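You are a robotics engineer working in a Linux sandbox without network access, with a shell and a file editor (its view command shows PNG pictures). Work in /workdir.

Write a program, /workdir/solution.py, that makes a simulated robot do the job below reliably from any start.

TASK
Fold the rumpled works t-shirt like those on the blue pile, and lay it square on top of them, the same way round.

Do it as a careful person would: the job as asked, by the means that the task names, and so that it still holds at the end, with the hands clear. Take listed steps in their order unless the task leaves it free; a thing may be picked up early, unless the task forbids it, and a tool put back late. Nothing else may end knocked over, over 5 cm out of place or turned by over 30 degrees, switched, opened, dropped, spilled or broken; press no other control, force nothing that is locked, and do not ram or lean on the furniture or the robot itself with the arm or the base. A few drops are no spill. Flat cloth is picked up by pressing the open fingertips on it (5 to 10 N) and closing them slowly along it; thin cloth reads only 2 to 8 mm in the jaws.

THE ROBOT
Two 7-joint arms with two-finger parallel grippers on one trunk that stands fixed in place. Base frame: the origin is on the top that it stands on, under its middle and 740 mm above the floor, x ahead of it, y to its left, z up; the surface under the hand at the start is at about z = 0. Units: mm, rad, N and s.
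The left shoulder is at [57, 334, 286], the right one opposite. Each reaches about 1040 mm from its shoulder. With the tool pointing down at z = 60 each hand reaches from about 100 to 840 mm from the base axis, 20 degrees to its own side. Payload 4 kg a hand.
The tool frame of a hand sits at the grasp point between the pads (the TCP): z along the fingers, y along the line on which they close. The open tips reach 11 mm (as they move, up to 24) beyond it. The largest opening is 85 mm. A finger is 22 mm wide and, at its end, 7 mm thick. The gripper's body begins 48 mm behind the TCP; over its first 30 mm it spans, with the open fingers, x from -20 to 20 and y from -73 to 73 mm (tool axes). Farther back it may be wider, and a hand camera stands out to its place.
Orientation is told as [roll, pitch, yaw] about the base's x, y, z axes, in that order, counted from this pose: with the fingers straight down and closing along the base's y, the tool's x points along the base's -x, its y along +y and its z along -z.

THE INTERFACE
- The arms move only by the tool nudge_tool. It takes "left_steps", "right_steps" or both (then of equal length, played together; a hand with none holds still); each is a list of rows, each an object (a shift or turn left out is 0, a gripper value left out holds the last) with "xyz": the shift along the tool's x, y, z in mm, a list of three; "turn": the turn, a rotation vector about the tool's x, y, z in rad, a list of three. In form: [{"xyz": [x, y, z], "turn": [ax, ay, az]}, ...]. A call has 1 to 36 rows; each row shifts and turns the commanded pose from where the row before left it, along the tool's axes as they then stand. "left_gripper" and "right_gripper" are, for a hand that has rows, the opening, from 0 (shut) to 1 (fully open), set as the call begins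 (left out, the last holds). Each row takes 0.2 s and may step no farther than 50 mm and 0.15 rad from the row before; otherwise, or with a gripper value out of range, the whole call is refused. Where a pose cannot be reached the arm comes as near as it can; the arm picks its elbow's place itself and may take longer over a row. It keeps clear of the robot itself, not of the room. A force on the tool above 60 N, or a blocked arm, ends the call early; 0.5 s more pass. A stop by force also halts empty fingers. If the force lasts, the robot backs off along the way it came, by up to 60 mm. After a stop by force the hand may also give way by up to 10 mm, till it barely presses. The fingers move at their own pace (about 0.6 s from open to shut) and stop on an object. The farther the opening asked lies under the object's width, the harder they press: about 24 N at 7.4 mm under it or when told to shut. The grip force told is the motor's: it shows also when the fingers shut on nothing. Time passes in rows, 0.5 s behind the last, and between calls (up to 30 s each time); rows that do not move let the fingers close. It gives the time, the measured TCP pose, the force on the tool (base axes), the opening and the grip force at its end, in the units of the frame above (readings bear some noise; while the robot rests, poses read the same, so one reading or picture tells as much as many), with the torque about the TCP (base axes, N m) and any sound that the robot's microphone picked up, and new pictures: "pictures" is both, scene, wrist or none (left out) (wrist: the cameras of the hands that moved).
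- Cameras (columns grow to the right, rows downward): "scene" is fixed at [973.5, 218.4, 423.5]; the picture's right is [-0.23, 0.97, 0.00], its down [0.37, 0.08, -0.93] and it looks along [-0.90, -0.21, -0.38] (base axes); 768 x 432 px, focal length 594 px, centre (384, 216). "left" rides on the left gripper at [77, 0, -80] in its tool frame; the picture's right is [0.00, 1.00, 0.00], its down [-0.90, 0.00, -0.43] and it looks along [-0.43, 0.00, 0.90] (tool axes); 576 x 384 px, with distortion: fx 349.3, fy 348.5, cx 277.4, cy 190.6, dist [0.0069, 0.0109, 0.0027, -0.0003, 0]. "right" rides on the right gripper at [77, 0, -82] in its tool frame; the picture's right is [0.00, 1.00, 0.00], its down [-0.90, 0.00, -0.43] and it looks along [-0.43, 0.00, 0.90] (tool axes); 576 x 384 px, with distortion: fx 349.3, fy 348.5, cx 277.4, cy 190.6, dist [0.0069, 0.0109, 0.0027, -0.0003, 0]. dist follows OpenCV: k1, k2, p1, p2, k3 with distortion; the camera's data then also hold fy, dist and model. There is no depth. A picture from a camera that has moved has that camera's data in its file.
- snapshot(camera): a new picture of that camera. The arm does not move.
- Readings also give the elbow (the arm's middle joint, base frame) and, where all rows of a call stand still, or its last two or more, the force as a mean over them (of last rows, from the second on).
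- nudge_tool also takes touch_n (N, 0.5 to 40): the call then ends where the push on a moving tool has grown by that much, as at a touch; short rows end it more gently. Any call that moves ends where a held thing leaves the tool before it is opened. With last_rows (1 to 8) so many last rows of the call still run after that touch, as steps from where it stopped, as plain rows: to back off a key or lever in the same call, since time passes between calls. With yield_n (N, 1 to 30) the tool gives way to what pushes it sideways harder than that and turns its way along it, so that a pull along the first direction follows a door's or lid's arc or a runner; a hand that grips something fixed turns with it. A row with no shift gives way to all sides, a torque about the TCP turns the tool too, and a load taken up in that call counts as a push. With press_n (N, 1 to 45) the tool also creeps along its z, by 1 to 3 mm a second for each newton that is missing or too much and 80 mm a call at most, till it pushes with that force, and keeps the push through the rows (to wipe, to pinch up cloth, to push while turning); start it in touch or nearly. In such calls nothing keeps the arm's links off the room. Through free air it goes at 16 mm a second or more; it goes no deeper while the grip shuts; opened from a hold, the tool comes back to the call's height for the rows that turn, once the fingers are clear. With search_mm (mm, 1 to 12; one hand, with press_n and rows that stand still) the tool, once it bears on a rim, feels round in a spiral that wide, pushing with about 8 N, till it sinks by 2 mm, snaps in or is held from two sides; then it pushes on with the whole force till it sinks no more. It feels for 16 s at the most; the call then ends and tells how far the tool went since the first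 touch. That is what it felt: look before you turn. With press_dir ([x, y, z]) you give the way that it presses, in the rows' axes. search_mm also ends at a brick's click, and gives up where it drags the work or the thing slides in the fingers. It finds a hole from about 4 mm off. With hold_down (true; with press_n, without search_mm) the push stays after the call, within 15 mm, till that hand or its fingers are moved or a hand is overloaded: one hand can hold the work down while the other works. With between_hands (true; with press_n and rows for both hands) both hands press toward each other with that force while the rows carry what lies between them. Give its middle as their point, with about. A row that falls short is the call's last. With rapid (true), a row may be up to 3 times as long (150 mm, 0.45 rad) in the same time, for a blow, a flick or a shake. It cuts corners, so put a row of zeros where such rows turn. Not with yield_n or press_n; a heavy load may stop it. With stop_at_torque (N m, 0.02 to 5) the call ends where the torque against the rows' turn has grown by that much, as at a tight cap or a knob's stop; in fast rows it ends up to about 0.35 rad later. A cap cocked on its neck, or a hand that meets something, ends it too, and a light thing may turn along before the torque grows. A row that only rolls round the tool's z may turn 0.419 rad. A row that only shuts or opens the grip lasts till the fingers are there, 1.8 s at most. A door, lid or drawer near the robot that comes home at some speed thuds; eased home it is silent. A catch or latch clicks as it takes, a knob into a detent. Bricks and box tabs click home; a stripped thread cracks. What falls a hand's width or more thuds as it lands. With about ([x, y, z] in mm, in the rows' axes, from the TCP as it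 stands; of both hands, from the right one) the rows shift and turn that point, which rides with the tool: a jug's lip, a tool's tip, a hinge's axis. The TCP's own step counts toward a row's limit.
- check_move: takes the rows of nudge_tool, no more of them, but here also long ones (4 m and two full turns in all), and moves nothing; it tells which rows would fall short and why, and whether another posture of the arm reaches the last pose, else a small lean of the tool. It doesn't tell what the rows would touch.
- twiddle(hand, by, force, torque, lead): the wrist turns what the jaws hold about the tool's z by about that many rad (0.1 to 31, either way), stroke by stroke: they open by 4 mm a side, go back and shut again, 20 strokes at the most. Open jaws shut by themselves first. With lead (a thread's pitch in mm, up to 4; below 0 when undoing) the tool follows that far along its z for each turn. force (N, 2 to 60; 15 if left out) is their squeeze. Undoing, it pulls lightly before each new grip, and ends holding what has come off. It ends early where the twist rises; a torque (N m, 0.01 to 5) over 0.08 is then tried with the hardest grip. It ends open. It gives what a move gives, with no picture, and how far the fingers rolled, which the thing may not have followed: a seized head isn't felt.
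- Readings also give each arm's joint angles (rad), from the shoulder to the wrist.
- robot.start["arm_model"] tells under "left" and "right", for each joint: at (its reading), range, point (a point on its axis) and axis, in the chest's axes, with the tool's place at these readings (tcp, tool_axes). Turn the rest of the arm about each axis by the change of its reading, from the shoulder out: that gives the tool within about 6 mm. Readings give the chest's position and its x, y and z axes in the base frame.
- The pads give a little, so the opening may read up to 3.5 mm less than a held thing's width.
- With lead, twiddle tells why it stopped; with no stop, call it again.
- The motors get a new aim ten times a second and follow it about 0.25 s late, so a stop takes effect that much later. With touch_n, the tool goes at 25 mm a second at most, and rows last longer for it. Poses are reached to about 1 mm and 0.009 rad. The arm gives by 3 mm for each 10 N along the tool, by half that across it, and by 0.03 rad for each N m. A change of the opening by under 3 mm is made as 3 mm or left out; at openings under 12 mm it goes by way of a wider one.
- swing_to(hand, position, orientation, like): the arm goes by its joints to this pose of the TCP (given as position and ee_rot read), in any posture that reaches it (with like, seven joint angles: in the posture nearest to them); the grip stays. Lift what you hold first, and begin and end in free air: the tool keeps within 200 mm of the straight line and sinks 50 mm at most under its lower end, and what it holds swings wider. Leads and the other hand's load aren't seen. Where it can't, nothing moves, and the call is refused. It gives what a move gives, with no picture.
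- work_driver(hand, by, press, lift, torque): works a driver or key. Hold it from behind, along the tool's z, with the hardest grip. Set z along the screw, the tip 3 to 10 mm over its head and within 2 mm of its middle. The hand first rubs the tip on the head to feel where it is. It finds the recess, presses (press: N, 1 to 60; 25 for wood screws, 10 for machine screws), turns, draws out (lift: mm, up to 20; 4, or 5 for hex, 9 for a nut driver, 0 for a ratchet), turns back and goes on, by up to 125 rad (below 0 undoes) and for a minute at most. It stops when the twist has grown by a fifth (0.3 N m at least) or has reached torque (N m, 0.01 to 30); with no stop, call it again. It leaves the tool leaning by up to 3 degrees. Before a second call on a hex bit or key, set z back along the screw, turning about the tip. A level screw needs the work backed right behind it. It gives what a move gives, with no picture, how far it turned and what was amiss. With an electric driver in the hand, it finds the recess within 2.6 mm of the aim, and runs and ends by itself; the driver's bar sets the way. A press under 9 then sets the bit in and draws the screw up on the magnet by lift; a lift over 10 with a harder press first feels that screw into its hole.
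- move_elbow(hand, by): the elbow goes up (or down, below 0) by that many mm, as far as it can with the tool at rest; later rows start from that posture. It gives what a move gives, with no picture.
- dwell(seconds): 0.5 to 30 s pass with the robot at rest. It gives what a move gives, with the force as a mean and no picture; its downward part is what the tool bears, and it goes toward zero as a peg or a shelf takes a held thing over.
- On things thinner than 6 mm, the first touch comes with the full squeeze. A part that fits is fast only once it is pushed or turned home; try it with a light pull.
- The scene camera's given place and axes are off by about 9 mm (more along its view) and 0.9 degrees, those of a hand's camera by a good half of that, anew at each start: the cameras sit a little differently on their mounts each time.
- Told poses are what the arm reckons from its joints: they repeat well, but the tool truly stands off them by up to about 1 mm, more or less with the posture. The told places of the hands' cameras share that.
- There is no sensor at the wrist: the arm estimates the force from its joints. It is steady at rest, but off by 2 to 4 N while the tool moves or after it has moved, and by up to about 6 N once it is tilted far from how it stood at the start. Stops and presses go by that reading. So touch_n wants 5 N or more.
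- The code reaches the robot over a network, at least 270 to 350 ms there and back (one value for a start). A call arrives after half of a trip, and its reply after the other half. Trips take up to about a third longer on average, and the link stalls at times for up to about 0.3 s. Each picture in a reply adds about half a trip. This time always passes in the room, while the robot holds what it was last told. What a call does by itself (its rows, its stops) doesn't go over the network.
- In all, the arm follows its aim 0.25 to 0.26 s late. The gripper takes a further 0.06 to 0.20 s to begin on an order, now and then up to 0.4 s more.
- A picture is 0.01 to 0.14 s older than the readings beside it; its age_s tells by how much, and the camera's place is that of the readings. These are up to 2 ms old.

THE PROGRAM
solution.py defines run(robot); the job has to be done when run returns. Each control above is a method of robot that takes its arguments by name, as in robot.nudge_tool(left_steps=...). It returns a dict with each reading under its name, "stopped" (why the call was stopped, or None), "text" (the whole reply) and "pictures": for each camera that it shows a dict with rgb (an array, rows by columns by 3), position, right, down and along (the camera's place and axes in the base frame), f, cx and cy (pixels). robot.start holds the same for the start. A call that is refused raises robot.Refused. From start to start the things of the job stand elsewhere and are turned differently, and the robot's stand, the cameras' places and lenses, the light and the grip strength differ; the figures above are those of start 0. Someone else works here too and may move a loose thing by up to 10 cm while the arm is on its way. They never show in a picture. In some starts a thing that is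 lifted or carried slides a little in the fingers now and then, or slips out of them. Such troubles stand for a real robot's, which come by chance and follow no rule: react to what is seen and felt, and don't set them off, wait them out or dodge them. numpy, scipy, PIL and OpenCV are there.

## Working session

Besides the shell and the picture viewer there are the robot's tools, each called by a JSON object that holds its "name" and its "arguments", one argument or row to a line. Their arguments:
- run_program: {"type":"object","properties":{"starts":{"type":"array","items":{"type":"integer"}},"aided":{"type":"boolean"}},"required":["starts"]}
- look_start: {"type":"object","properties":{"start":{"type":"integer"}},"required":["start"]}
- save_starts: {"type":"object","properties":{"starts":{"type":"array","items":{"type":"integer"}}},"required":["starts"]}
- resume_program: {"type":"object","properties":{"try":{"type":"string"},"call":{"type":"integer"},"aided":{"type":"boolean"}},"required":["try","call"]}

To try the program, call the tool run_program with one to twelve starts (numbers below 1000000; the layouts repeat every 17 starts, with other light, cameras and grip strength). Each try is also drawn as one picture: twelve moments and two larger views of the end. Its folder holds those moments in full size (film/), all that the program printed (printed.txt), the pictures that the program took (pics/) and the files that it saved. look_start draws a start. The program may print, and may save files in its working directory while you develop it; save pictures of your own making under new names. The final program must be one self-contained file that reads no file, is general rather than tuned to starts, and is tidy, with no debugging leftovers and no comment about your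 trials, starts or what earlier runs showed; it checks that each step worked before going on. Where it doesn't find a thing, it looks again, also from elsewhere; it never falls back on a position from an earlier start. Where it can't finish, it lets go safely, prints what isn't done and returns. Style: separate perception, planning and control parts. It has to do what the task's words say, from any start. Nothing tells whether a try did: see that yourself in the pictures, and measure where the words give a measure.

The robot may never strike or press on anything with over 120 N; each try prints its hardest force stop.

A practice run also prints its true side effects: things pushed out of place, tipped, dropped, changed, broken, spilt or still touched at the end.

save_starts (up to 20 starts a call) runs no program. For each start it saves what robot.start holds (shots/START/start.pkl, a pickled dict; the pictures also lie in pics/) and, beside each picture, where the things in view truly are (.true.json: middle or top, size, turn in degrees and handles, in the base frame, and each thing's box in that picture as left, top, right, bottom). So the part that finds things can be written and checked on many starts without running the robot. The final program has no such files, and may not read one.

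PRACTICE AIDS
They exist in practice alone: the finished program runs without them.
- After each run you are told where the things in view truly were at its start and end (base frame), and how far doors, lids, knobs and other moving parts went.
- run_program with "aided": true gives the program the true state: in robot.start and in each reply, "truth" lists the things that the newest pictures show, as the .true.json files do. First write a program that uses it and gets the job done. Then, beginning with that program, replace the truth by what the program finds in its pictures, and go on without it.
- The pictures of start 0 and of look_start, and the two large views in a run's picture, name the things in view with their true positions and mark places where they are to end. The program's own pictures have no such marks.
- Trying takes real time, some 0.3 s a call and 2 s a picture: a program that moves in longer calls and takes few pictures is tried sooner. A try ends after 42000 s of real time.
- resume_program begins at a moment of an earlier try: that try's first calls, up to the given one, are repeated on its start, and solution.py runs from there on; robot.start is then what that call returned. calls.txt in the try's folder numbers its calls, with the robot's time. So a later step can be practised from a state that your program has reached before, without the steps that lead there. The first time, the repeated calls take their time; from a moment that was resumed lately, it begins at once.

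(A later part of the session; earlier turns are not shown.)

```bash
cd /workdir && ls && cat build.sh && cat dev.py && cat x4.py && cat res.py && cat var.py && wc -l src/*.py
```

```text
__pycache__
air.py
build.sh
dev.py
dry.py
dry2.py
exp8.py
exp9.py
flips.sh
kin.py
lib.py
mont.py
nth.sh
pics
res.py
runs
shots
show.py
show.sh
sim2d.py
solution.py
src
start0
sum.sh
t2.py
t3.py
t4.py
t5.py
t6.py
t7.py
t_arm.py
t_cal.py
t_find.py
t_plan.py
tmp
var.py
view.py
x1.py
x2.py
x3.py
x4.py
#!/bin/bash
# build.sh [extra files...]
cd /workdir; for f in src/?_*.py; do python3 -c "import sys; print(open('$f').read().strip()+'\n\n')"; done | python3 -c "import sys; print(sys.stdin.read().strip())" > solution.py
for f in "$@"; do cat $f >> solution.py; done
python3 -c "import ast; ast.parse(open('solution.py').read())"

# ---------------- development only ----------------
import sys, time, contextlib, traceback, pickle
sys.path.insert(0,'/workdir')
import lib
np.set_printoptions(suppress=True, precision=1, linewidth=200)
TUNE=dict(lag_h=99,slack_h=3,near_1=163,deep_1=42,unrolls_right=29,unrolls_left=19,yaw_1=35,pitch_1=30,sweep_1=32,near_2=30,far_2=32,open_2=56,lag_2=42,way_2=((0.6,118),(1,20)),pitch_2=20,back_2=8,right_2=4,clear=175)
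import os,re
try: START=int(re.search(r'start(\d+)',os.getcwd()).group(1))
except Exception: START=-1
try: RUN=int(re.search(r'runs/(\d+)',os.getcwd()).group(1))
except Exception: RUN=-1

def _truth(reply):
    t=reply.get('truth'); t=t.get('things',t) if isinstance(t,dict) else t
    for u in t or []:
        if u['name']=='works t-shirt': return u
class Spy:
    def __init__(s,robot): s.r=robot; s.start=robot.start; s.Refused=robot.Refused; s.n=0
    def log(s,name,l,kw):
        s.n+=1; rows=len(kw.get('left_steps') or kw.get('right_steps') or [])
        who=[f.name for f in traceback.extract_stack()[:-2] if f.name in vars(Job) or f.name in vars(Arms)]
        print('%d %s[%d] t=%.1f %s'%(s.n,'.'.join(who[1:-1]),rows,l['t'],time.strftime('%H:%M:%S')),l['stopped'] or '',*['| %s %s F%d w%.1f'%(h[0],np.round(l[h+'_position']).astype(int).tolist(),l[h+'_wrist_force'][2],l[h+'_grip_width']) for h in HANDS])
        for k in l:
            if not (k.startswith('left_') or k.startswith('right_') or 'joints allow' in k or k in ('t','text','stopped','truth','pictures','chest position','chest axes','arm_model','stops so far')): print('    !!',k,l[k])
        u=_truth(l)
        if u and kw.get('pictures'): print('      cloth',np.array(u['own_corners']).astype(int).tolist(),'neck',u['neck'],'top',u['top_z'],'c',u['centre'],'size',u.get('size'))
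        return l
    def nudge_tool(s,**kw): return s.log('nudge',s.r.nudge_tool(**kw),kw)
    def swing_to(s,**kw):
        try: return s.log('swing',s.r.swing_to(**kw),kw)
        except s.Refused as e: print('    !! swing refused',kw['hand'],np.round(kw['position']),e); raise
    def __getattr__(s,k): return getattr(s.r,k)
_Panel=Panel.__init__
def _panel(s,o,z):
    _Panel(s,o,z); lg=None if o.logo is None else s.local(o.logo)
    print('      panel z%.0f deg %.1f collar %.0f fold %.0f len %.0f left %.0f right %.0f w %.0f neck %.0f logo'%(z,s.heading,s.collar,s.fold,s.length,s.left,s.right,s.width,s.neck),lg,'full %.2f'%o.fullness,o.whole)
Panel.__init__=_panel
_still=still_there
def still_there(*a):
    r=_still(*a)
    if not r: print('      NOT STILL THERE',a[2])
    return r or TRUST
TRUST=False
_fol=Arms.follow
def _follow(s,rows,**k):
    for h,poses in rows.items():
        p,R=s.measured(h); e=p-tool_centre(poses[-1]); a=np.degrees((rotation(poses[-1]).inv()*R).magnitude())
        if (np.linalg.norm(e)>4 or a>1.2) and not k: print('      OFF',h,e,'%.1f deg'%a,poses[-1])
    return _fol(s,rows,**k)
Arms.follow=_follow
_run=run
def run(robot):
    with open('log.txt','w',buffering=1) as f, contextlib.redirect_stdout(f):
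        try:
            u=_truth(robot.start)
            if u:
                k=START%17; TUNE.update(VARIANTS.get(k,{})); print('layout',k,VARIANTS.get(k),os.getcwd())
            _run(Spy(robot))
        except Exception: traceback.print_exc(file=f)
    L=open('log.txt').read().splitlines(); print(*[l[:160] for l in L if 'OFF' in l or '!!' in l or 'Not done' in l or 'Error' in l][:2],L[-1][:150],sep='\n')

BASE,FIRST='030',31
VS=[dict(way_2=((0.5,88),(0.75,45),(1,22))),dict(way_2=((0.42,70),(0.62,36),(1,26)),pitch_2=35),dict(way_2=((0.6,118),(1,20)),pitch_2=45)]
def _do(s):
    v=VS[(RUN-FIRST)%len(VS)]; TUNE.update(v); print(v)
    restore(s,BASE); A=s.arms
    f=[g for g in sorted(glob.glob('/workdir/runs/%s_start%d/pics/*_right.png'%(BASE,START))) if _v.load(g)['position'][2]>600][-1]
    sheet=Panel(find_outlines(View(_v.load(f),s.mount['right']),12.,without=s.pile.footprint(12))[0],12.)
    grips=crease_grips(sheet); lay=plan_last_drape(sheet,grips,s.pile)
    s.lay(Lay([],lay.down,lay.away)); s.inspect()
Job.do=_do

# resume harness: rebuild the job's state from an earlier try's pictures
import glob, view as _v
def _pose_of(arms,hand):
    p,R=arms.measured(hand); a=(R*FINGERS_DOWN.inv()).as_euler('ZXY',degrees=True)*[1,1,-1]; a[0]%=360
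    q=np.r_[0,0,0,a]; q[:3]=p+TIP*pointing(q); return q
def restore(s,base):
    d='/workdir/runs/%s_start%d'%(base,START); f='/workdir/tmp/state_%s_%d.pkl'%(base,START)
    if not os.path.exists(f):
        P={h:[_v.load(g) for g in sorted(glob.glob(d+'/pics/*_%s.png'%h))[:7]] for h in HANDS}
        m={h:calibrate(P[h][:5]) for h in HANDS}; V=View(P['left'][5],m['left']); o=find_pile(V,30.)
        z=surface_height(V,[View(p,m['left']) for p in P['left'][1:5]],o); pickle.dump((m,z,P['left'][6]),open(f,'wb'))
    s.mount,z,pic=pickle.load(open(f,'rb')); s.pile=Panel(find_pile(View(pic,s.mount['left']),z),z)
    for h in HANDS: s.arms.pose[h]=_pose_of(s.arms,h); s.arms.commanded[h]=s.arms.measured(h)
    u=_truth(s.arms.reply); s.shirt_middle=np.array(u['centre'][:2]) if u else np.array([420,-60.])

VARIANTS={}
_carry=Arms.carry
def _carry2(s,paths,rest=0):
    s.robot.want='scene' if len(paths)>1 else None
    r=_carry(s,paths,rest); s.robot.want=None
    return r
Arms.carry=_carry2
Spy.want=None
def _nudge(s,**kw):
    if s.want and not kw.get('pictures'): kw['pictures']=s.want
    return s.log('nudge',s.r.nudge_tool(**kw),kw)
Spy.nudge_tool=_nudge
def profile(sheet):
    print('      left profile',[int(sheet.edge(1,sheet.collar+a,2)-sheet.neck) for a in range(40,int(sheet.length)-9,20)])
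_cg=crease_grips
def crease_grips(sheet,*a): profile(sheet); return _cg(sheet,*a)
_sg=side_grips
def side_grips(sheet): profile(sheet); return _sg(sheet)
def _insp(s):
    m=s.pile.outline.middle; print('mount',s.mount); pickle.dump((s.mount,s.pile.z,s.pile.outline.points),open('state.pkl','wb'))
    s.arms.travel({"right": pose_at([400, -100], 250)})
    s.arms.travel({'left':camera_pose(np.array([m[0],m[1],660.]))},opening={'left':85},pictures=True)
    for z in (s.pile.z,s.pile.z+20):
        o=find_outlines(s.view('left'),z)[0]; Panel(o,z)
    s.arms.travel({'right':camera_pose(np.array([m[0],m[1]-480,230.]),90,60)},opening={'right':85},pictures=True)
Job.inspect=_insp
   47 src/a_head.py
  103 src/b_camera.py
  161 src/c_find.py
  313 src/d_plan.py
  131 src/e_control.py
  149 src/f_job.py
  904 total
```

```bash
cd /workdir && cat src/a_head.py src/b_camera.py src/c_find.py
```

```text
"""Fold the rumpled t-shirt like those on the blue pile and lay it on top of them.

The neck is lifted off the hem; the shirt is hung up by the hem and draped into a half fold,
face down. It is hung up by one side and draped face up, with the other side turned under.
Hung up by that new fold, it is draped on the pile, which turns the second side under.

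Base frame throughout; mm, degrees, N and s.
"""
from dataclasses import dataclass
from itertools import combinations

import cv2
import numpy as np
from scipy.optimize import least_squares
from scipy.spatial.transform import Rotation

HANDS = ("left", "right")
SIDE = {"left": 1, "right": -1}
UP = np.array([0.0, 0.0, 1.0])

SHIRT_WIDTH = 492.0
SHIRT_LENGTH = 667.0


class Unfinished(Exception):
    """The job cannot be carried on; the text says why."""


def unit(vector):
    return np.asarray(vector, float) / np.linalg.norm(vector)


def bearing(vector):
    return float(np.degrees(np.arctan2(vector[1], vector[0])))


def direction(angle):
    return np.array([np.cos(np.radians(angle)), np.sin(np.radians(angle))])


def leftward(vector):
    return np.array([-vector[1], vector[0]])


def at_height(point, z):
    return np.array([point[0], point[1], z], float)


# ======================================================================================
# Perception
# ======================================================================================

CELL = 2.0
MAP_X = np.arange(50.0, 800.0, CELL)
MAP_Y = np.arange(-640.0, 800.0, CELL)
MAP = np.stack(np.meshgrid(MAP_X, MAP_Y, indexing="ij"), -1)
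BLUE = 0.14


def map_points(cells):
    """Base x, y of map cells given as (column, row)."""
    cells = np.reshape(cells, (-1, 2))
    return np.c_[MAP_X[0] + CELL * cells[:, 1], MAP_Y[0] + CELL * cells[:, 0]]


def blueness(rgb):
    rgb = rgb.astype(np.float32)
    return (rgb[..., 2] - rgb[..., 0]) / (rgb[..., 2] + rgb[..., 0] + 20)


class View:
    """A picture of a hand camera, with the error of the camera's mount taken out."""

    def __init__(self, picture, mount=np.zeros(6)):
        told = np.array([picture["right"], picture["down"], picture["along"]], float).T
        self.picture = picture
        self.axes = told @ Rotation.from_rotvec(mount[:3]).as_matrix()
        self.origin = np.asarray(picture["position"], float) + told @ mount[3:]

    def overhead(self, z):
        """The picture thrown onto the map at height z, and the cells that it truly shows."""
        picture = self.picture
        local = (np.dstack([MAP, np.full(MAP.shape[:2], z)]) - self.origin) @ self.axes
        depth = np.maximum(local[..., 2], 1.0)
        x, y = np.clip(local[..., 0] / depth, -2, 2), np.clip(local[..., 1] / depth, -2, 2)
        k1, k2, p1, p2, k3 = picture.get("dist", np.zeros(5))
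        r = x * x + y * y
        gain = 1 + r * (k1 + r * (k2 + r * k3))
        column = picture["cx"] + picture["f"] * (x * gain + 2 * p1 * x * y + p2 * (r + 2 * x * x))
        row = picture["cy"] + picture.get("fy", picture["f"]) * (y * gain + p1 * (r + 2 * y * y) + 2 * p2 * x * y)
        rows, columns = picture["rgb"].shape[:2]
        fingers = (y > 0.13) & (np.abs(x) > 0.27)
        seen = (column > 1) & (column < columns - 2) & (row > 1) & (row < rows - 2) & (r < 1.2) & ~fingers
        rgb = cv2.remap(picture["rgb"], column.astype(np.float32), row.astype(np.float32), cv2.INTER_LINEAR)
        return rgb, seen


def detail(rgb):
    """Fine structure of a picture, freed of grain and of the light's slow changes."""
    grey = np.log(rgb.astype(np.float32).mean(2) + 10)
    return cv2.GaussianBlur(grey, (0, 0), 1.2) - cv2.GaussianBlur(grey, (0, 0), 6)


def shared_marks(first, second):
    """Marks found in both of two overhead pictures: their places in each, and if they are on cloth."""
    grey = [np.clip(128 + 500 * detail(rgb), 0, 255).astype(np.uint8) for rgb, _ in (first, second)]
    common = cv2.erode((first[1] & second[1]).astype(np.uint8), np.ones((25, 25), np.uint8))
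    marks = cv2.goodFeaturesToTrack(grey[0], 150, 0.01, 8, mask=common, blockSize=7)
    if marks is None:
        return np.zeros((0, 2)), np.zeros((0, 2)), np.zeros(0, bool)
    flow = dict(winSize=(21, 21), maxLevel=2)
    there, found, _ = cv2.calcOpticalFlowPyrLK(grey[0], grey[1], marks, None, **flow)
    back, returned, _ = cv2.calcOpticalFlowPyrLK(grey[1], grey[0], there, None, **flow)
    good = (found & returned).ravel().astype(bool) & (np.linalg.norm(back - marks, axis=2).ravel() < 0.5)
    cloth = cv2.dilate((blueness(first[0]) > BLUE).astype(np.uint8), np.ones((31, 31), np.uint8))
    cells = marks[good, 0].astype(int)
    return map_points(marks[good]), map_points(there[good]), cloth[cells[:, 1], cells[:, 0]] > 0


def calibrate(pictures):
    """The turn and shift of a camera on its mount that make its pictures agree with each other."""
    mount = np.zeros(6)
    spread = np.array([0.008] * 3 + [5.0] * 3)
    for softness in (3.0, 1.0, 1.0):
        views = [View(picture, mount) for picture in pictures]
        maps = [view.overhead(10.0) for view in views]
        pairs = []
        for i, j in combinations(range(len(views)), 2):
            here, there, on_cloth = shared_marks(maps[i], maps[j])
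            rays = [(np.c_[points, np.full(len(points), 10.0)] - views[k].origin) @ views[k].axes
                    for k, points in ((i, here), (j, there))]
            pairs.append((i, j, rays, np.where(on_cloth, 20.0, 0.0), np.where(on_cloth, 20.0, 0.5)))

        def misfit(scaled):
            tried = [View(picture, scaled * spread) for picture in pictures]
            errors = [scaled]
            for i, j, rays, height, leeway in pairs:
                slopes, hits = [], []
                for view, local in zip((tried[i], tried[j]), rays):
                    ray = local @ view.axes.T
                    slopes.append(ray[:, :2] / ray[:, 2:])
                    hits.append(view.origin[:2] + slopes[-1] * (height - view.origin[2])[:, None])
                gap, parallax = hits[0] - hits[1], (slopes[0] - slopes[1]) * leeway[:, None]
                lift = (gap * parallax).sum(1) / (1 + (parallax ** 2).sum(1))
                errors += [(gap - parallax * lift[:, None]).ravel(), lift]
            return np.concatenate(errors)

        mount = least_squares(misfit, mount / spread, loss="cauchy", f_scale=softness).x * spread
    return mount


class Outline:
    """The border of a patch of blue cloth on the map."""

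    def __init__(self, mask, seen, rgb):
        border = max(cv2.findContours(mask, cv2.RETR_EXTERNAL, cv2.CHAIN_APPROX_NONE)[0], key=len)
        self.points = map_points(border)
        self.mask = cv2.fillPoly(np.zeros_like(mask), [border], 1) > 0
        self.area = self.mask.sum() * CELL ** 2
        self.middle = MAP[self.mask].mean(0)
        self.fullness = self.area / np.prod(cv2.minAreaRect(self.points.astype(np.float32))[1])
        self.whole = bool(seen[cv2.dilate(mask, np.ones((5, 5), np.uint8)) > 0].all())
        inner = cv2.erode(self.mask.astype(np.uint8), np.ones((9, 9), np.uint8)) > 0
        red = rgb[..., 0].astype(float)
        white = MAP[inner & (blueness(rgb) < 1.5 * BLUE) & (red > 1.7 * np.median(red[self.mask]))]
        self.logo = white.mean(0) if len(white) > 200 else None


def find_outlines(view, z, without=None):
    """All patches of blue cloth large enough for a shirt, the largest first."""
    rgb, seen = view.overhead(z)
    blue = (blueness(cv2.GaussianBlur(rgb, (0, 0), 0.6)) > BLUE) & seen
    if without is not None:
        blue &= ~without
    count, labels, stats, _ = cv2.connectedComponentsWithStats(cv2.medianBlur(blue.astype(np.uint8), 3))
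    large = [i for i in range(1, count) if stats[i, cv2.CC_STAT_AREA] * CELL ** 2 > 30000]
    return sorted((Outline((labels == i).astype(np.uint8), seen, rgb) for i in large), key=lambda o: -o.area)


def fit_line(points):
    """A point on the line through the points, its direction, and their scatter about it."""
    middle = points.mean(0)
    _, spread, axes = np.linalg.svd(points - middle, full_matrices=False)
    return middle, axes[0], spread[1] / np.sqrt(len(points))


class Panel:
    """A folded shirt with its collar toward the robot, in its own axes: along it and across, to the left."""

    def __init__(self, outline, z):
        self.outline, self.z = outline, z
        self.axes = np.eye(2)
        for _ in range(3):
            along, across = self.local(outline.points).T
            far = across[along > along.max() - 50]
            rim = (along > along.max() - 50) & (np.abs(across - (far.min() + far.max()) / 2) < 0.38 * np.ptp(far))
            line = fit_line(outline.points[rim])[1]
            self.axes = np.array([-leftward(line), line]) * np.sign(line[1])
        self.points = self.local(outline.points)
        self.heading = bearing(self.axes[0])
        self.fold = float(np.median(self.points[rim, 0]))
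        self.collar = float(self.points[:, 0].min())
        self.length = self.fold - self.collar
        self.left, self.right = (self.edge(side, self.fold - 40, 15) for side in (1, -1))
        self.width = self.left - self.right
        tips = self.points[self.points[:, 0] < self.collar + 16, 1]
        self.neck = (tips.min() + tips.max()) / 2

    def local(self, points):
        return np.asarray(points) @ self.axes.T

    def place(self, along, across):
        return np.array([along, across]) @ self.axes

    def edge(self, side, along, band=8.0):
        """How far the cloth reaches to the left (side 1) or right (-1), as a mean over a band."""
        reach = [np.max(side * self.points[np.abs(self.points[:, 0] - at) <= CELL, 1], initial=-np.inf)
                 for at in np.arange(along - band, along + band + 1, CELL)]
        if not np.isfinite(np.median(reach)):
            raise Unfinished("the shirt does not lie as a fold should")
        return side * float(np.median(reach))

    def footprint(self, margin):
        return cv2.distanceTransform((~self.outline.mask).astype(np.uint8), cv2.DIST_L2, 3) * CELL <= margin


def surface_height(main, others, outline):
    """The height at which the pictures agree best on what lies within an outline."""
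    region = cv2.erode(outline.mask.astype(np.uint8), np.ones((31, 31), np.uint8)) > 0
    heights = np.arange(9.0, 100.0, 3.0)
    agreement = []
    for z in heights:
        first = detail(main.overhead(z)[0])
        maps = [view.overhead(z) for view in others]
        agreement.append(sum(np.sum((first * detail(rgb))[region & seen]) for rgb, seen in maps))
    return float(heights[np.argmax(agreement)])


def find_pile(view, z):
    """The outline that is a square stack of folded shirts with the print up, or None."""
    stacks = [o for o in find_outlines(view, z) if o.fullness > 0.85 and o.logo is not None]
    return max(stacks, key=lambda o: o.fullness, default=None)


@dataclass
class Hem:
    corners: dict           # hand -> the corner on its side
    across: np.ndarray      # from the right corner to the left one
    width: float


def square_corners(outline):
    """Corners of an outline where two straight edges meet about squarely: (place, its two edges, fault)."""
    points, reach = outline.points, 22
    found = []
    for i in range(len(points)):
        ends = points[i - reach] - points[i], points[(i + reach) % len(points)] - points[i]
        if abs(ends[0] @ ends[1]) >= 0.5 * np.linalg.norm(ends[0]) * np.linalg.norm(ends[1]):
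            continue
        lines = [fit_line(points[(i + sign * np.arange(4, reach + 1)) % len(points)]) for sign in (-1, 1)]
        edges = [line if line @ end > 0 else -line for (_, line, _), end in zip(lines, ends)]
        if abs(edges[0] @ edges[1]) > 0.55:
            continue
        place = lines[0][0] + edges[0] * np.linalg.solve(np.array(edges).T, lines[1][0] - lines[0][0])[0]
        inside = np.round((place + 12 * (edges[0] + edges[1]) - MAP[0, 0]) / CELL).astype(int)
        inside = np.clip(inside, 0, np.array(MAP.shape[:2]) - 1)
        if np.linalg.norm(place - points[i]) < 8 and outline.mask[tuple(inside)]:
            found.append((place, edges, lines[0][2] + lines[1][2] + 4 * abs(edges[0] @ edges[1])))
    corners = []
    for corner in sorted(found, key=lambda c: c[2]):
        if all(np.linalg.norm(corner[0] - other[0]) > 25 for other in corners):
            corners.append(corner)
    return corners


def find_hem(outline):
    """The hem: two square corners a shirt's width apart whose edges point at each other."""
    best, least = None, 12.0
    for pair in combinations(square_corners(outline), 2):
        left, right = sorted(pair, key=lambda corner: -corner[0][1])
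        width = np.linalg.norm(left[0] - right[0])
        across = (left[0] - right[0]) / width
        away = -leftward(across)
        fault = abs(width - SHIRT_WIDTH) / 10 + left[2] + right[2]
        for hand, (_, edges, _) in (("left", left), ("right", right)):
            rim, seam = sorted(edges, key=lambda edge: SIDE[hand] * edge @ across)
            fault += 6 * np.linalg.norm(SIDE[hand] * rim + across) + 3 * np.linalg.norm(seam - away)
        if fault < least:
            best, least = Hem({"left": left[0], "right": right[0]}, across, width), fault
    return best


def find_neck(outline, hem):
    """The left rim of the bunch that lies out over the hem, a little in from its tip; None if the hem is free."""
    beyond = (outline.points - hem.corners["left"]) @ leftward(hem.across)
    if beyond.max() < 35:
        return None
    rim = outline.points[np.abs(beyond - max(beyond.max() - 50, 20)) < 6]
    return rim[np.argmax(rim @ hem.across)]


def still_there(view, outline, point, z):
    """Whether a close picture shows the cloth round a point where the outline has it."""
    rgb, seen = view.overhead(z)
    blue = blueness(rgb) > BLUE
    lit = rgb.mean(2) > 0.6 * np.median(rgb.mean(2)[seen])
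    depth = [cv2.distanceTransform(m.astype(np.uint8), cv2.DIST_L2, 3) * CELL for m in (outline.mask, ~outline.mask)]
    close = seen & (np.linalg.norm(MAP - point, axis=2) < 70)
    wrong = (blue & (depth[1] > 14)) | (~blue & lit & (depth[0] > 14))
    return np.sum(wrong & close) < 0.06 * max(close.sum(), 1)
```

```bash
cd /workdir && cat src/d_plan.py
```

```text
# ======================================================================================
# Planning
#
# A pose is (x, y, z, yaw, pitch, twist). Its place is that of the tip: the point beyond the
# fingers at which held cloth has bent away from them. Pitch leans the fingers along their
# closing line, toward yaw + 90; twist leans them about that line, toward yaw.
# ======================================================================================

TIP = 38.0
FINGERS_DOWN = Rotation.from_matrix(np.diag([-1.0, 1.0, -1.0]))
SHOULDER = {hand: np.array([57.0, 334.0 * SIDE[hand], 286.0]) for hand in HANDS}
UPPER_ARM, FOREARM, WRIST_TO_TIP = 421.0, 314.0, 309.0 + TIP
CAMERA_PLACE, CAMERA_TILT = np.array([77.0, 0.0, -81.0 - TIP]), 25.5

HANDS_APART = 168.0  # room for a camera between two hands
BEND = 15.0         # a fold takes up this much cloth
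SLEEVE = 125.0      # a sleeve hangs less than this far under the shirt's side
UNROLLS = 25.0      # a crease that has been pinched and hung comes to lie this much farther out


def rotation(poses):
    return Rotation.from_euler("ZXY", np.asarray(poses)[..., 3:] * [1, 1, -1], degrees=True) * FINGERS_DOWN


def tool_centre(poses):
    return np.asarray(poses)[..., :3] - TIP * pointing(poses)


def pose_at(point, z, yaw=180.0):
    return np.array([point[0], point[1], z, yaw, 0.0, 0.0])


def raised(pose, by):
    return pose + np.r_[UP * by, 0, 0, 0]


def camera_pose(place, yaw=180.0, tilt=0.0):
    """The pose that puts the hand's camera at a place, looking down; tilt turns its view toward the fingers."""
    angles = [yaw, 0.0, tilt - CAMERA_TILT]
    return np.r_[place - rotation(np.r_[0, 0, 0, angles]).apply(CAMERA_PLACE), angles]


def viewpoint(middle, height=670.0):
    """A pose from which a shirt shows whole, clear of the fingers, with the wrist clear of the trunk."""
    aim = middle[0] - 105
    x = max(aim, 320.0)
    return camera_pose(np.array([x, middle[1], height]), tilt=np.degrees(np.arctan2(x - aim, height)))


def pointing(poses):
    yaw, pitch, twist = np.radians(np.asarray(poses)[..., 3:]).T
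    ahead, aside = np.sin(twist), np.cos(twist) * np.sin(pitch)
    return np.stack([ahead * np.cos(yaw) - aside * np.sin(yaw), ahead * np.sin(yaw) + aside * np.cos(yaw),
                     -np.cos(twist) * np.cos(pitch)], -1)


def strain(hand, poses, leeway=0.0):
    """By how much poses overstretch the arm, fold it too tightly or overbend its wrist."""
    fingers = pointing(poses)
    wrist = np.asarray(poses)[..., :3] - WRIST_TO_TIP * fingers - SHOULDER[hand]
    span = np.linalg.norm(wrist, axis=-1)
    relief = np.arccos(np.clip((span ** 2 + FOREARM ** 2 - UPPER_ARM ** 2) / (2 * span * FOREARM), -1, 1))
    bend = np.arccos(np.clip((wrist * fingers).sum(-1) / span, -1, 1)) - relief
    return np.maximum(np.abs(span - 498) - 214 - leeway, 0) + 200 * np.maximum(bend - 1.75, 0)


def posture(hand, pose):
    """Joint angles, roughly, that reach a pose with the elbow up and no joint near its end."""
    wrist = pose[:3] - WRIST_TO_TIP * pointing(pose) - SHOULDER[hand]
    span = min(np.linalg.norm(wrist), UPPER_ARM + FOREARM - 1)
    turn = -SIDE[hand] * np.radians(bearing(wrist))
    lean = np.arctan2(np.hypot(*wrist[:2]), wrist[2]) - np.arccos((span ** 2 + UPPER_ARM ** 2 - FOREARM ** 2) / (2 * span * UPPER_ARM))
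    elbow = np.arccos((span ** 2 - UPPER_ARM ** 2 - FOREARM ** 2) / (2 * UPPER_ARM * FOREARM))
    roll = -SIDE[hand] * np.radians(pose[3] - 180) - turn
    return np.clip([turn, lean, 0, elbow, 0, min(np.pi - lean - elbow, 1.9), roll], -3, 3).tolist()


def arm_points(hand, poses):
    """Points along the arm and the hand for each pose, with the elbow up."""
    wrist = poses[:, :3] - WRIST_TO_TIP * pointing(poses)
    span = np.linalg.norm(wrist - SHOULDER[hand], axis=1)[:, None]
    out = (wrist - SHOULDER[hand]) / span
    up = (UP - out * out[:, 2:]) / np.sqrt(1 - out[:, 2:] ** 2)
    along = np.minimum((span ** 2 + UPPER_ARM ** 2 - FOREARM ** 2) / (2 * span), UPPER_ARM)
    elbow = SHOULDER[hand] + out * along + up * np.sqrt(UPPER_ARM ** 2 - along ** 2)
    joints = [SHOULDER[hand] + 0 * wrist, elbow, wrist, tool_centre(poses)]
    return np.concatenate([np.linspace(a, b, 6, endpoint=False) for a, b in zip(joints, joints[1:])])


def crowding(paths):
    """By how much the arms come too near each other, pose by pose."""
    left, right = (arm_points(hand, paths[hand]) for hand in HANDS)
    return np.maximum(TUNE["clear"] - np.sqrt(((left[:, None] - right) ** 2).sum(-1).min((0, 1))), 0)


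def routes(starts, tips, yaw, pitch):
    """Poses through each hand's tips, in step with the other's, that end at a given yaw and pitch.

    The hands lean smoothly, and no more than the reach of their arms and the room between them need.
    """
    corners = np.array([np.vstack([starts[hand][:3], tips[hand]]) for hand in tips]).swapaxes(0, 1)
    places = np.concatenate([np.linspace(a, b, 2 + int(np.linalg.norm(b - a, axis=1).max() / 50))[1:]
                             for a, b in zip(corners, corners[1:])])
    legs = np.linalg.norm(np.diff(np.concatenate([corners[:1], places]), axis=0), axis=2).max(1) + 5
    turned = np.minimum(np.cumsum(legs) / min(legs.sum(), 500), 1)
    upright = {hand: np.c_[places[:, i], starts[hand][3] + (yaw[hand] - starts[hand][3]) * turned]
               for i, hand in enumerate(tips)}

    def paths(leans):
        return {hand: np.c_[upright[hand], lean] for hand, lean in zip(tips, leans.reshape(len(tips), -1, 2))}

    def misfit(leans, together):
        tried = paths(leans)
        errors = [crowding(tried) / 5] if together else []
        for hand, poses in tried.items():
            change = np.diff(np.vstack([starts[hand][4:], poses[:, 4:]]), axis=0) * np.sqrt(50 / legs)[:, None]
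            errors += [poses[:, 4] / 45, poses[:, 5] / 12, change.ravel() / 5, strain(hand, poses) / 2,
                       (poses[-1:, 4] - pitch[hand]) / 4]
        return np.concatenate(errors)

    guess = []
    for hand, poses in upright.items():
        sideways = ((poses[:, :2] - SHOULDER[hand][:2]) * direction(poses[:, 3] + 90).T).sum(1)
        guess.append(np.c_[np.degrees(np.arctan2(sideways, 400)), np.zeros(len(poses))])
    leans = np.ravel(guess)
    for together in (False, True)[:len(tips)]:
        leans = least_squares(misfit, leans + 1, args=(together,), ftol=1e-3, max_nfev=60).x
    return paths(leans)


def timed(paths, step, ramp):
    """Paths of equal length, cut into rows of 0.2 s that ease in and out and keep within a row's limits."""
    needs = []
    for path in paths.values():
        turns = rotation(path)
        needs += [np.linalg.norm(np.diff(path[:, :3], axis=0), axis=1) / step,
                  np.linalg.norm(np.diff(tool_centre(path), axis=0), axis=1) / 48.5,
                  (turns[:-1].inv() * turns[1:]).magnitude() / 0.143]
    clock = np.r_[0, np.cumsum(np.max(needs, axis=0) + 1e-6)]
    speeds = np.zeros(0)
    while speeds.sum() < clock[-1]:
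        row = np.arange(1, len(speeds) + 2)
        speeds = np.minimum(1, np.minimum(row, row[::-1]) / ramp)
    times = np.cumsum(speeds) / speeds.sum() * clock[-1]
    return {hand: np.array([np.interp(times, clock, column) for column in path.T]).T for hand, path in paths.items()}


def finger_reach(opening):
    """How far the ends of the fingers lie beyond the tool's centre."""
    return float(np.interp(opening, [0, 16, 30, 43, 50, 60, 70, 85], [24, 23.8, 23, 21.5, 20.3, 18.3, 15.8, 11]))


@dataclass
class Grip:
    """A pinch: the open fingers press on the cloth and rise as they shut, so that they stay at its level."""
    point: np.ndarray
    yaw: float
    opening: float
    level: float
    rises: bool = True
    pitch: float = 0.0
    least: float = 0.8      # the jaws read more than this when they hold all that they should

    def pose(self, hand):
        for twist in sorted(range(-36, 37, 2), key=abs):
            pose = np.r_[self.point + direction(self.yaw) * np.clip(twist / 2, -6, 6),
                         self.level + 11 * abs(np.sin(np.radians(twist))), self.yaw, self.pitch, twist]
            pose[:3] += (TIP - finger_reach(self.opening)) * pointing(pose)
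            if not strain(hand, pose, leeway=10):
                return pose
        raise Unfinished(f"the {hand} hand cannot reach its place on the shirt")

    def above(self, hand, height):
        pose = raised(self.pose(hand), height)
        return routes({hand: pose}, {hand: pose[:3]}, {hand: pose[3]}, {hand: self.pitch})[hand][-1]

    def shut(self, hand):
        pose = self.pose(hand)
        return pose - np.r_[pointing(pose) * (22.3 - finger_reach(self.opening) if self.rises else 1), 0, 0, 0]


def level_for(plies):
    return 0.9 * plies - 1.1


def neck_grip(rim, hem):
    return {"right": Grip(rim - 35 * hem.across, 90 + bearing(hem.across), 85, 19, rises=False)}


def hem_grips(hem):
    away = -leftward(hem.across)
    return {hand: Grip(hem.corners[hand] - SIDE[hand] * 17 * hem.across + 14 * away,
                       180 - SIDE[hand] * 90 + bearing(away), 50, level_for(2)) for hand in HANDS}


def side_grips(sheet):
    """At the left side of the half fold: at the fold, and at the rolled sleeve; the outer fingers scoop along the table."""
    along = {"right": min(sheet.collar + TUNE["near_1"], sheet.fold - 26 - HANDS_APART), "left": sheet.fold - 26}
    inner = min(sheet.neck + SHIRT_WIDTH / 2, sheet.left + 5, sheet.edge(1, along["right"]) + 5) - TUNE["deep_1"]
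    grips = {}
    for hand, pitch in (("left", 4), ("right", 8)):
        opening = float(np.clip(sheet.edge(1, along[hand]) + 12 - inner, 56, 85))
        grips[hand] = Grip(sheet.place(along[hand], inner + opening / 2), 180 + sheet.heading, opening, level_for(4), pitch=pitch)
    return grips


def crease_grips(sheet, attempt=0):
    """At the crease of the first side: at the fold, and just far enough from the collar to take the hem too."""
    hem = 2 * sheet.length - SHIRT_LENGTH
    along = {"right": sheet.collar + np.clip(hem + TUNE["near_2"], 72, 125) + 12 * attempt, "left": sheet.fold - TUNE["far_2"]}
    opening = TUNE["open_2"] + 12 * attempt
    return {hand: Grip(sheet.place(along[hand], sheet.edge(1, along[hand]) + 12 - opening / 2), 180 + sheet.heading, opening,
                       level_for(8), least=5.4 if attempt < 2 else 0.8) for hand in HANDS}


def drape(hang, top, lead, lag, over, back):
    """The way of the tips, as (distance, height), that lays a hanging sheet down and doubles it back.

    The fold comes to lie at distance 0 and the tips end at -top. The free end trails them by `lag`
    as it lands, and stays there; the rest is laid down at 45 degrees, out and back.
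    """
    touch = lag - (hang - top - BEND)
    turn = max(over, touch)
    return np.array([(touch - lead, hang + lead), (turn, hang - turn + touch), (turn - 15, top + 10)]
                    + [(-share * top, height) for share, height in back])


def spread_out(way, onward, anchors, floor=0.0):
    """The tips of each hand along a way of (distance, height), given where each one's line has distance 0."""
    return {hand: np.c_[anchor + np.outer(way[:, 0], onward), floor + way[:, 1]] for hand, anchor in anchors.items()}


def folded_size(pile):
    """Length and width to fold to; the thickness of the cloth at the folds is allowed for."""
    return pile.length + 6, pile.width + 4


@dataclass
class Lay:
    """A sheet's way from the pinch, in stages: up till it hangs free, then down; and how the hands draw out of it."""
    lift: list
    down: list
    away: np.ndarray


def plan_lay(grips, hoist, tips, yaw, pitch):
    """Hoist holds two points for each hand, half way up and right up; tips holds the drape."""
    starts = {hand: grip.shut(hand) for hand, grip in grips.items()}
    paths = routes(starts, {hand: np.vstack([starts[hand][:3] + 60 * UP, hoist[hand], tips[hand]]) for hand in grips}, yaw, pitch)
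    stops = (hoist["left"][0], tips["left"][0], tips["left"][2])
    cuts = [1 + int(np.argmin(np.linalg.norm(paths["left"][:, :3] - stop, axis=1))) for stop in stops]
    stages = [dict(zip(paths, parts)) for parts in zip(*(np.split(path, cuts) for path in paths.values()))]
    return Lay(stages[:2], stages[2:], 8 * unit((tips["left"][-1] - tips["left"][-2])[:2]))


def plan_half_fold(grips, pile):
    fold = min(585.0, pile.place(pile.fold, pile.neck)[0] + 14)
    middle = min(-50.0, pile.outline.points[:, 1].min() - 305)
    span = np.linalg.norm(grips["left"].point - grips["right"].point) - TUNE["slack_h"]
    anchors = {hand: np.array([fold, middle + SIDE[hand] * span / 2]) for hand in HANDS}
    hang = SHIRT_LENGTH - 26
    way = drape(hang, hang - folded_size(pile)[0] - BEND, lead=57, lag=TUNE["lag_h"], over=30, back=((0.6, 127), (1, 5)))
    hoist = spread_out(np.array([(390 - fold, 365), (400 - fold, way[0, 1])]), direction(0), anchors)
    return plan_lay(grips, hoist, spread_out(way, direction(0), anchors), {"left": 90, "right": 270}, dict.fromkeys(HANDS, 0))


def plan_first_side(sheet, grips, pile):
    """Turn the left side over onto the back, in a low arc that leaves the rest lying.

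    The near hand turns as it goes, so that the corner of the hem swings over ahead of it.
    """
    dragged = np.mean([grip.opening for grip in grips.values()]) / 2 - 8
    tips = {}
    for hand, grip in grips.items():
        crease = folded_size(pile)[1] / 2 - TUNE["unrolls_" + hand]
        pinched = sheet.local(grip.point)[1] - sheet.neck
        held = pinched - grip.opening / 2
        travel, flap = pinched - (dragged + 2 * crease - held + 2), held - crease
        way = np.array([(0.06 * travel, 0.38 * flap), (0.35 * travel, 0.85 * flap), (0.7 * travel, 0.76 * flap), (travel, 18)])
        tips.update(spread_out(way, -sheet.axes[1], {hand: grip.point}))
    paths = routes({hand: grip.shut(hand) for hand, grip in grips.items()}, tips,
                   {"left": grips["left"].yaw, "right": grips["right"].yaw + TUNE["yaw_1"]}, dict.fromkeys(HANDS, -TUNE["pitch_1"]))
    return Lay([], [paths], -TUNE["sweep_1"] * sheet.axes[1])


def plan_last_drape(sheet, grips, pile):
    """Hung up by its crease, the shirt is draped on the pile, face up and with its second side turned under."""
    half = folded_size(pile)[1] / 2
    shift = (pile.collar + pile.fold - sheet.collar - sheet.fold) / 2 - TUNE["back_2"]
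    tips, hoist = {}, {}
    for hand, grip in grips.items():
        along, across = sheet.local(grip.point)
        to_middle = across + 28 - grip.opening / 2 - sheet.neck
        way = drape(to_middle + SHIRT_WIDTH / 2, to_middle + half, lead=SLEEVE, lag=TUNE["lag_2"], over=0, back=TUNE["way_2"])
        anchor = pile.place(along + shift, (pile.left + pile.right) / 2 + half - TUNE["right_2"])
        tips.update(spread_out(way, pile.axes[1], {hand: anchor}, pile.z + 6))
        hoist[hand] = np.array([at_height(grip.point, 0.7 * tips[hand][0, 2]),
                                at_height(grip.point + 0.25 * (tips[hand][0, :2] - grip.point), tips[hand][0, 2])])
    return plan_lay(grips, hoist, tips, dict.fromkeys(HANDS, 180 + pile.heading), dict.fromkeys(HANDS, -TUNE["pitch_2"]))


def plan_withdrawal(starts, away):
    """Out of the cloth along the table at first, then up."""
    way = np.array([np.r_[share * np.asarray(away), z] for share, z in ((0.5, 4), (1, 15), (1.2, 45), (1.2, 90))])
    return routes(starts, {hand: pose[:3] + way for hand, pose in starts.items()},
                  {hand: pose[3] for hand, pose in starts.items()}, {hand: 0.7 * pose[4] for hand, pose in starts.items()})


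def plan_neck(grip, hem):
    away = -leftward(hem.across)
    tips = [at_height(grip.point + away * by, z) for by, z in ((60, 92), (180, 127), (290, 85))]
    return Lay([], [routes({"right": grip.shut("right")}, {"right": tips}, {"right": grip.yaw}, {"right": 0})], np.zeros(2))
```

```bash
cd /workdir && cat src/e_control.py src/f_job.py
```

```text
# ======================================================================================
# Control
# ======================================================================================

ROWS_PER_CALL = 36
FULL_OPENING = 85.0


class Arms:
    """Moves the hands along planned poses, and keeps track of what was commanded."""

    def __init__(self, robot):
        self.robot = robot
        self.reply = robot.start
        self.pose = {}
        self.commanded = {}

    def measured(self, hand):
        return (np.array(self.reply[hand + "_position"], float),
                Rotation.from_euler("xyz", self.reply[hand + "_ee_rot"]) * FINGERS_DOWN)

    def swing(self, hand, pose):
        """Take an empty hand to a pose by the arm's joints, into the posture that leaves it the most freedom."""
        self.reply = self.robot.swing_to(hand=hand, position=tool_centre(pose).tolist(), like=posture(hand, pose),
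                                         orientation=(rotation(pose) * FINGERS_DOWN.inv()).as_euler("xyz").tolist())
        self.commanded[hand] = tool_centre(pose), rotation(pose)
        self.follow({hand: pose[None]})

    def steps(self, hand, poses):
        place, turn = self.commanded[hand]
        rows = []
        for pose in poses:
            shift = turn.inv().apply(tool_centre(pose) - place)
            spin = (turn.inv() * rotation(pose)).as_rotvec()
            shift *= min(1, 49.9 / (np.linalg.norm(shift) + 1e-9))
            spin *= min(1, 0.149 / (np.linalg.norm(spin) + 1e-9))
            rows.append({"xyz": shift.tolist(), "turn": spin.tolist()})
            place, turn = place + turn.apply(shift), turn * Rotation.from_rotvec(spin)
        self.commanded[hand] = place, turn
        return rows

    def send(self, rows, opening=None, pictures=False):
        orders = {hand + "_steps": self.steps(hand, poses) for hand, poses in rows.items()}
        for hand, width in (opening or {}).items():
            orders[hand + "_gripper"] = width / FULL_OPENING
        if pictures:
            orders["pictures"] = "wrist"
        self.reply = self.robot.nudge_tool(**orders)

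    def play(self, rows, opening=None, pictures=False):
        """Run rows of poses for one hand or both, going on after a row that fell short; True if they arrived."""
        count = len(next(iter(rows.values())))
        first = mishaps = 0
        while first < count:
            part = {hand: poses[first:first + ROWS_PER_CALL] for hand, poses in rows.items()}
            self.send(part, opening, pictures and first + ROWS_PER_CALL >= count)
            if self.follow(part):
                first += ROWS_PER_CALL
                continue
            mishaps += 1
            if mishaps > 5 or "force" in (self.reply["stopped"] or ""):
                return False
            first = min(first + 1 + self.nearest_row(part), count - 1)
        return True

    def offsets(self, hand, poses):
        place, turn = self.measured(hand)
        return np.linalg.norm(tool_centre(poses) - place, axis=1) + 60 * (rotation(poses).inv() * turn).magnitude()

    def nearest_row(self, rows):
        return int(np.argmin(sum(self.offsets(hand, poses) for hand, poses in rows.items())))

    def follow(self, rows, slack=9.0):
        """Note where the last call left the hands; True if that is at the end of its rows."""
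        arrived = all(self.offsets(hand, poses)[-1] < slack for hand, poses in rows.items())
        for hand, poses in rows.items():
            self.pose[hand] = poses[-1 if arrived else self.nearest_row(rows)]
            if not arrived or self.reply["stopped"] or f"{hand} hand out of reach" in self.reply["text"]:
                self.commanded[hand] = self.measured(hand)
        return arrived

    def rows(self, paths, step, ramp, rest=0):
        fine = {}
        for hand, path in paths.items():
            nodes = np.vstack([self.pose[hand], path])
            fine[hand] = np.vstack([nodes[:1]] + [np.linspace(a, b, 5)[1:] for a, b in zip(nodes, nodes[1:])])
        return {hand: np.vstack([poses] + [poses[-1:]] * rest) for hand, poses in timed(fine, step, ramp).items()}

    def move(self, paths, step=48.0, ramp=1, rest=0, **how):
        """Go through lists of poses, of equal length for both hands, and rest for some rows."""
        return self.play(self.rows(paths, step, ramp, rest), **how)

    def travel(self, targets, **how):
        """Take empty hands to poses, one after the other; one that cannot swing there goes straight, well above the table."""
        for hand, target in targets.items():
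            try:
                self.swing(hand, target)
            except self.robot.Refused:
                via = np.linspace(self.pose[hand], target, 6)[1:]
                via[:-1, 2] = np.maximum(via[:-1, 2], 160)
                self.move({hand: via})
        if not self.move({hand: [target] for hand, target in targets.items()}, rest=1, **how):
            raise Unfinished("an arm was held up on its way")

    def carry(self, paths, rest=0):
        """Lead held cloth through poses; True if the hands arrived and still hold it."""
        return self.move(paths, step=45, ramp=3, rest=rest) and all(map(self.holding, paths))

    def holding(self, hand, least=0.8):
        return self.reply[hand + "_grip_width"] > least

    def press(self, paths, step=48.0, ramp=3, opening=None):
        """Like a move, but against the cloth: the arms give a little, and that is not made up for."""
        rows = self.rows(paths, step, ramp)
        self.send(rows, opening)
        self.follow(rows, slack=np.inf)
        return not self.reply["stopped"]

    def pinch(self, grips):
        """From above the grips: go down, shut, and tell whether every hand has cloth."""
        down = {hand: [grip.pose(hand)] for hand, grip in grips.items()}
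        return (self.press(down, opening={hand: grip.opening for hand, grip in grips.items()})
                and self.press(down, ramp=1, opening=dict.fromkeys(grips, 18))
                and self.press({hand: [grip.shut(hand)] for hand, grip in grips.items()}, ramp=1, opening=dict.fromkeys(grips, 0))
                and all(self.holding(hand, grip.least) for hand, grip in grips.items()))

    def release(self, hands, away=(0.0, 0.0)):
        """Open a little, draw the fingers out of the cloth and rise."""
        rows = self.rows(plan_withdrawal({hand: self.pose[hand] for hand in hands}, away), step=40, ramp=3)
        self.play({hand: np.vstack([self.pose[hand]] * 2 + [rows[hand]]) for hand in hands}, opening=dict.fromkeys(hands, 30))

# ======================================================================================
# The job
# ======================================================================================

ATTEMPTS = 3
SURVEY_Y = {"left": 360.0, "right": -80.0}
SURVEY = ((400, 470, 270, 0), (540, 470, 180, CAMERA_TILT), (400, 470, 90, 0), (340, 685, 180, 0))
OPEN = dict.fromkeys(HANDS, FULL_OPENING)


class Job:
    def __init__(self, robot):
        self.arms = Arms(robot)
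        self.mount = {}
        self.pile = None
        self.shirt_middle = np.array([400.0, 0.0])

    def view(self, hand):
        return View(self.arms.reply["pictures"][hand], self.mount[hand])

    def survey(self):
        """Look round with both hands, set their cameras right and find the pile."""
        pictures = {hand: [self.arms.reply["pictures"][hand]] for hand in HANDS}
        for hand in HANDS:
            self.arms.swing(hand, pose_at([400, 330 * SIDE[hand]], 400 - TIP))
        for x, z, yaw, tilt in SURVEY:
            poses = {hand: [camera_pose(np.array([x, SURVEY_Y[hand], z]), yaw, tilt)] for hand in HANDS}
            self.arms.move(poses, rest=1, opening=OPEN, pictures=True)
            for hand in HANDS:
                pictures[hand].append(self.arms.reply["pictures"][hand])
        self.mount = {hand: calibrate(pictures[hand]) for hand in HANDS}
        outline = find_pile(self.view("left"), 30.0)
        for middle in ((430, 450), (430, 600), (520, 300)):
            self.arms.travel({"left": viewpoint(middle if outline is None else outline.middle)}, pictures=True)
            outline = find_pile(self.view("left"), 30.0)
            if outline is not None and outline.whole:
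                others = [View(picture, self.mount["left"]) for picture in pictures["left"][1:]]
                z = surface_height(self.view("left"), others, outline)
                self.pile = Panel(find_pile(self.view("left"), z) or outline, z)
                return
        raise Unfinished("the pile of folded shirts was not found")

    def look(self, z):
        """The outline of the shirt on the table, seen whole; the pile is measured anew meanwhile."""
        for elsewhere in ((400, 0), (400, -200), (520, -80), (330, -80)):
            above = {"left": viewpoint(self.pile.outline.middle), "right": viewpoint(self.shirt_middle)}
            self.arms.travel(above, opening=OPEN, pictures=True)
            pile = find_pile(self.view("left"), self.pile.z)
            if pile is not None and pile.whole:
                self.pile = Panel(pile, self.pile.z)
            outlines = find_outlines(self.view("right"), z, without=self.pile.footprint(12))
            if not outlines:
                self.shirt_middle = np.array(elsewhere, float)
                continue
            self.shirt_middle = (outlines[0].points.min(0) + outlines[0].points.max(0)) / 2
            if outlines[0].whole:
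                return outlines[0]
        if not outlines:
            raise Unfinished("the shirt was not found")
        return outlines[0]

    def take(self, grips, outline, z, height=100):
        """Pinch the cloth; False, with the hands open, if it has been moved or a hand came up empty."""
        above = {hand: grips[hand].above(hand, height) for hand in reversed(HANDS) if hand in grips}
        self.arms.travel(above, opening=dict.fromkeys(grips, FULL_OPENING), pictures=True)
        if not all(still_there(self.view(hand), outline, grip.point, z) for hand, grip in grips.items()):
            return False
        if self.arms.pinch(grips):
            return True
        self.arms.release(grips)
        return False

    def lay(self, lay):
        """Hang the pinched sheet up and lay it down; if a hand loses it on the way up, it is put back."""
        hands = list(lay.down[0])
        back = {hand: raised(self.arms.pose[hand], 15)[None] for hand in hands}
        for stage in lay.lift:
            held = self.arms.carry(stage, rest=3 if stage is lay.lift[-1] else 0)
            for hand, path in stage.items():
                done = 1 + int(np.argmin(self.arms.offsets(hand, path)))
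                back[hand] = np.vstack([path[:done][::-1], back[hand]])
            if not held:
                self.arms.carry(back)
                self.arms.release(hands)
                return False
        held = all([self.arms.carry(stage) for stage in lay.down])
        self.arms.release(hands, lay.away)
        return held

    def fold_in_half(self):
        for _ in range(2 * ATTEMPTS):
            outline = self.look(3.0)
            hem = find_hem(outline)
            if hem is None:
                raise Unfinished("the corners of the hem do not show")
            bunch = find_outlines(self.view("right"), 25.0, without=self.pile.footprint(12))[0]
            rim = find_neck(bunch, hem)
            if rim is not None:
                grips = neck_grip(rim, hem)
                lay = plan_neck(grips["right"], hem)
                if self.take(grips, bunch, 25.0, height=160):
                    self.lay(lay)
                continue
            grips = hem_grips(hem)
            lay = plan_half_fold(grips, self.pile)
            if self.take(grips, outline, 3.0) and self.lay(lay):
                self.shirt_middle = np.mean([path[-1, :2] for path in lay.down[-1].values()], axis=0) + [100, 0]
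                return
        raise Unfinished("the shirt could not be hung up by its hem")

    def fold_first_side(self):
        for _ in range(ATTEMPTS):
            sheet = Panel(self.look(8.0), 8.0)
            if abs(sheet.length - folded_size(self.pile)[0]) > 60 or abs(sheet.width - SHIRT_WIDTH) > 70:
                raise Unfinished("the half fold did not come out square")
            grips = side_grips(sheet)
            lay = plan_first_side(sheet, grips, self.pile)
            if self.take(grips, sheet.outline, sheet.z) and self.lay(lay):
                return
        raise Unfinished("the first side could not be turned over")

    def lay_on_pile(self):
        for attempt in range(ATTEMPTS + 1):
            sheet = Panel(self.look(12.0), 12.0)
            grips = crease_grips(sheet, min(attempt, 2))
            lay = plan_last_drape(sheet, grips, self.pile)
            if self.take(grips, sheet.outline, sheet.z) and self.lay(lay):
                return
        raise Unfinished("the shirt could not be laid on the pile")

    def inspect(self):
        self.arms.travel({"right": pose_at([400, -100], 250)})
        self.arms.travel({"left": viewpoint(self.pile.outline.middle)}, opening={"left": FULL_OPENING}, pictures=True)

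    def do(self):
        self.survey()
        self.fold_in_half()
        self.fold_first_side()
        self.lay_on_pile()
        self.inspect()


def run(robot):
    job = Job(robot)
    try:
        job.do()
    except (Unfinished, robot.Refused) as trouble:
        print("Not done: the shirt is not folded on the pile;", trouble)
```

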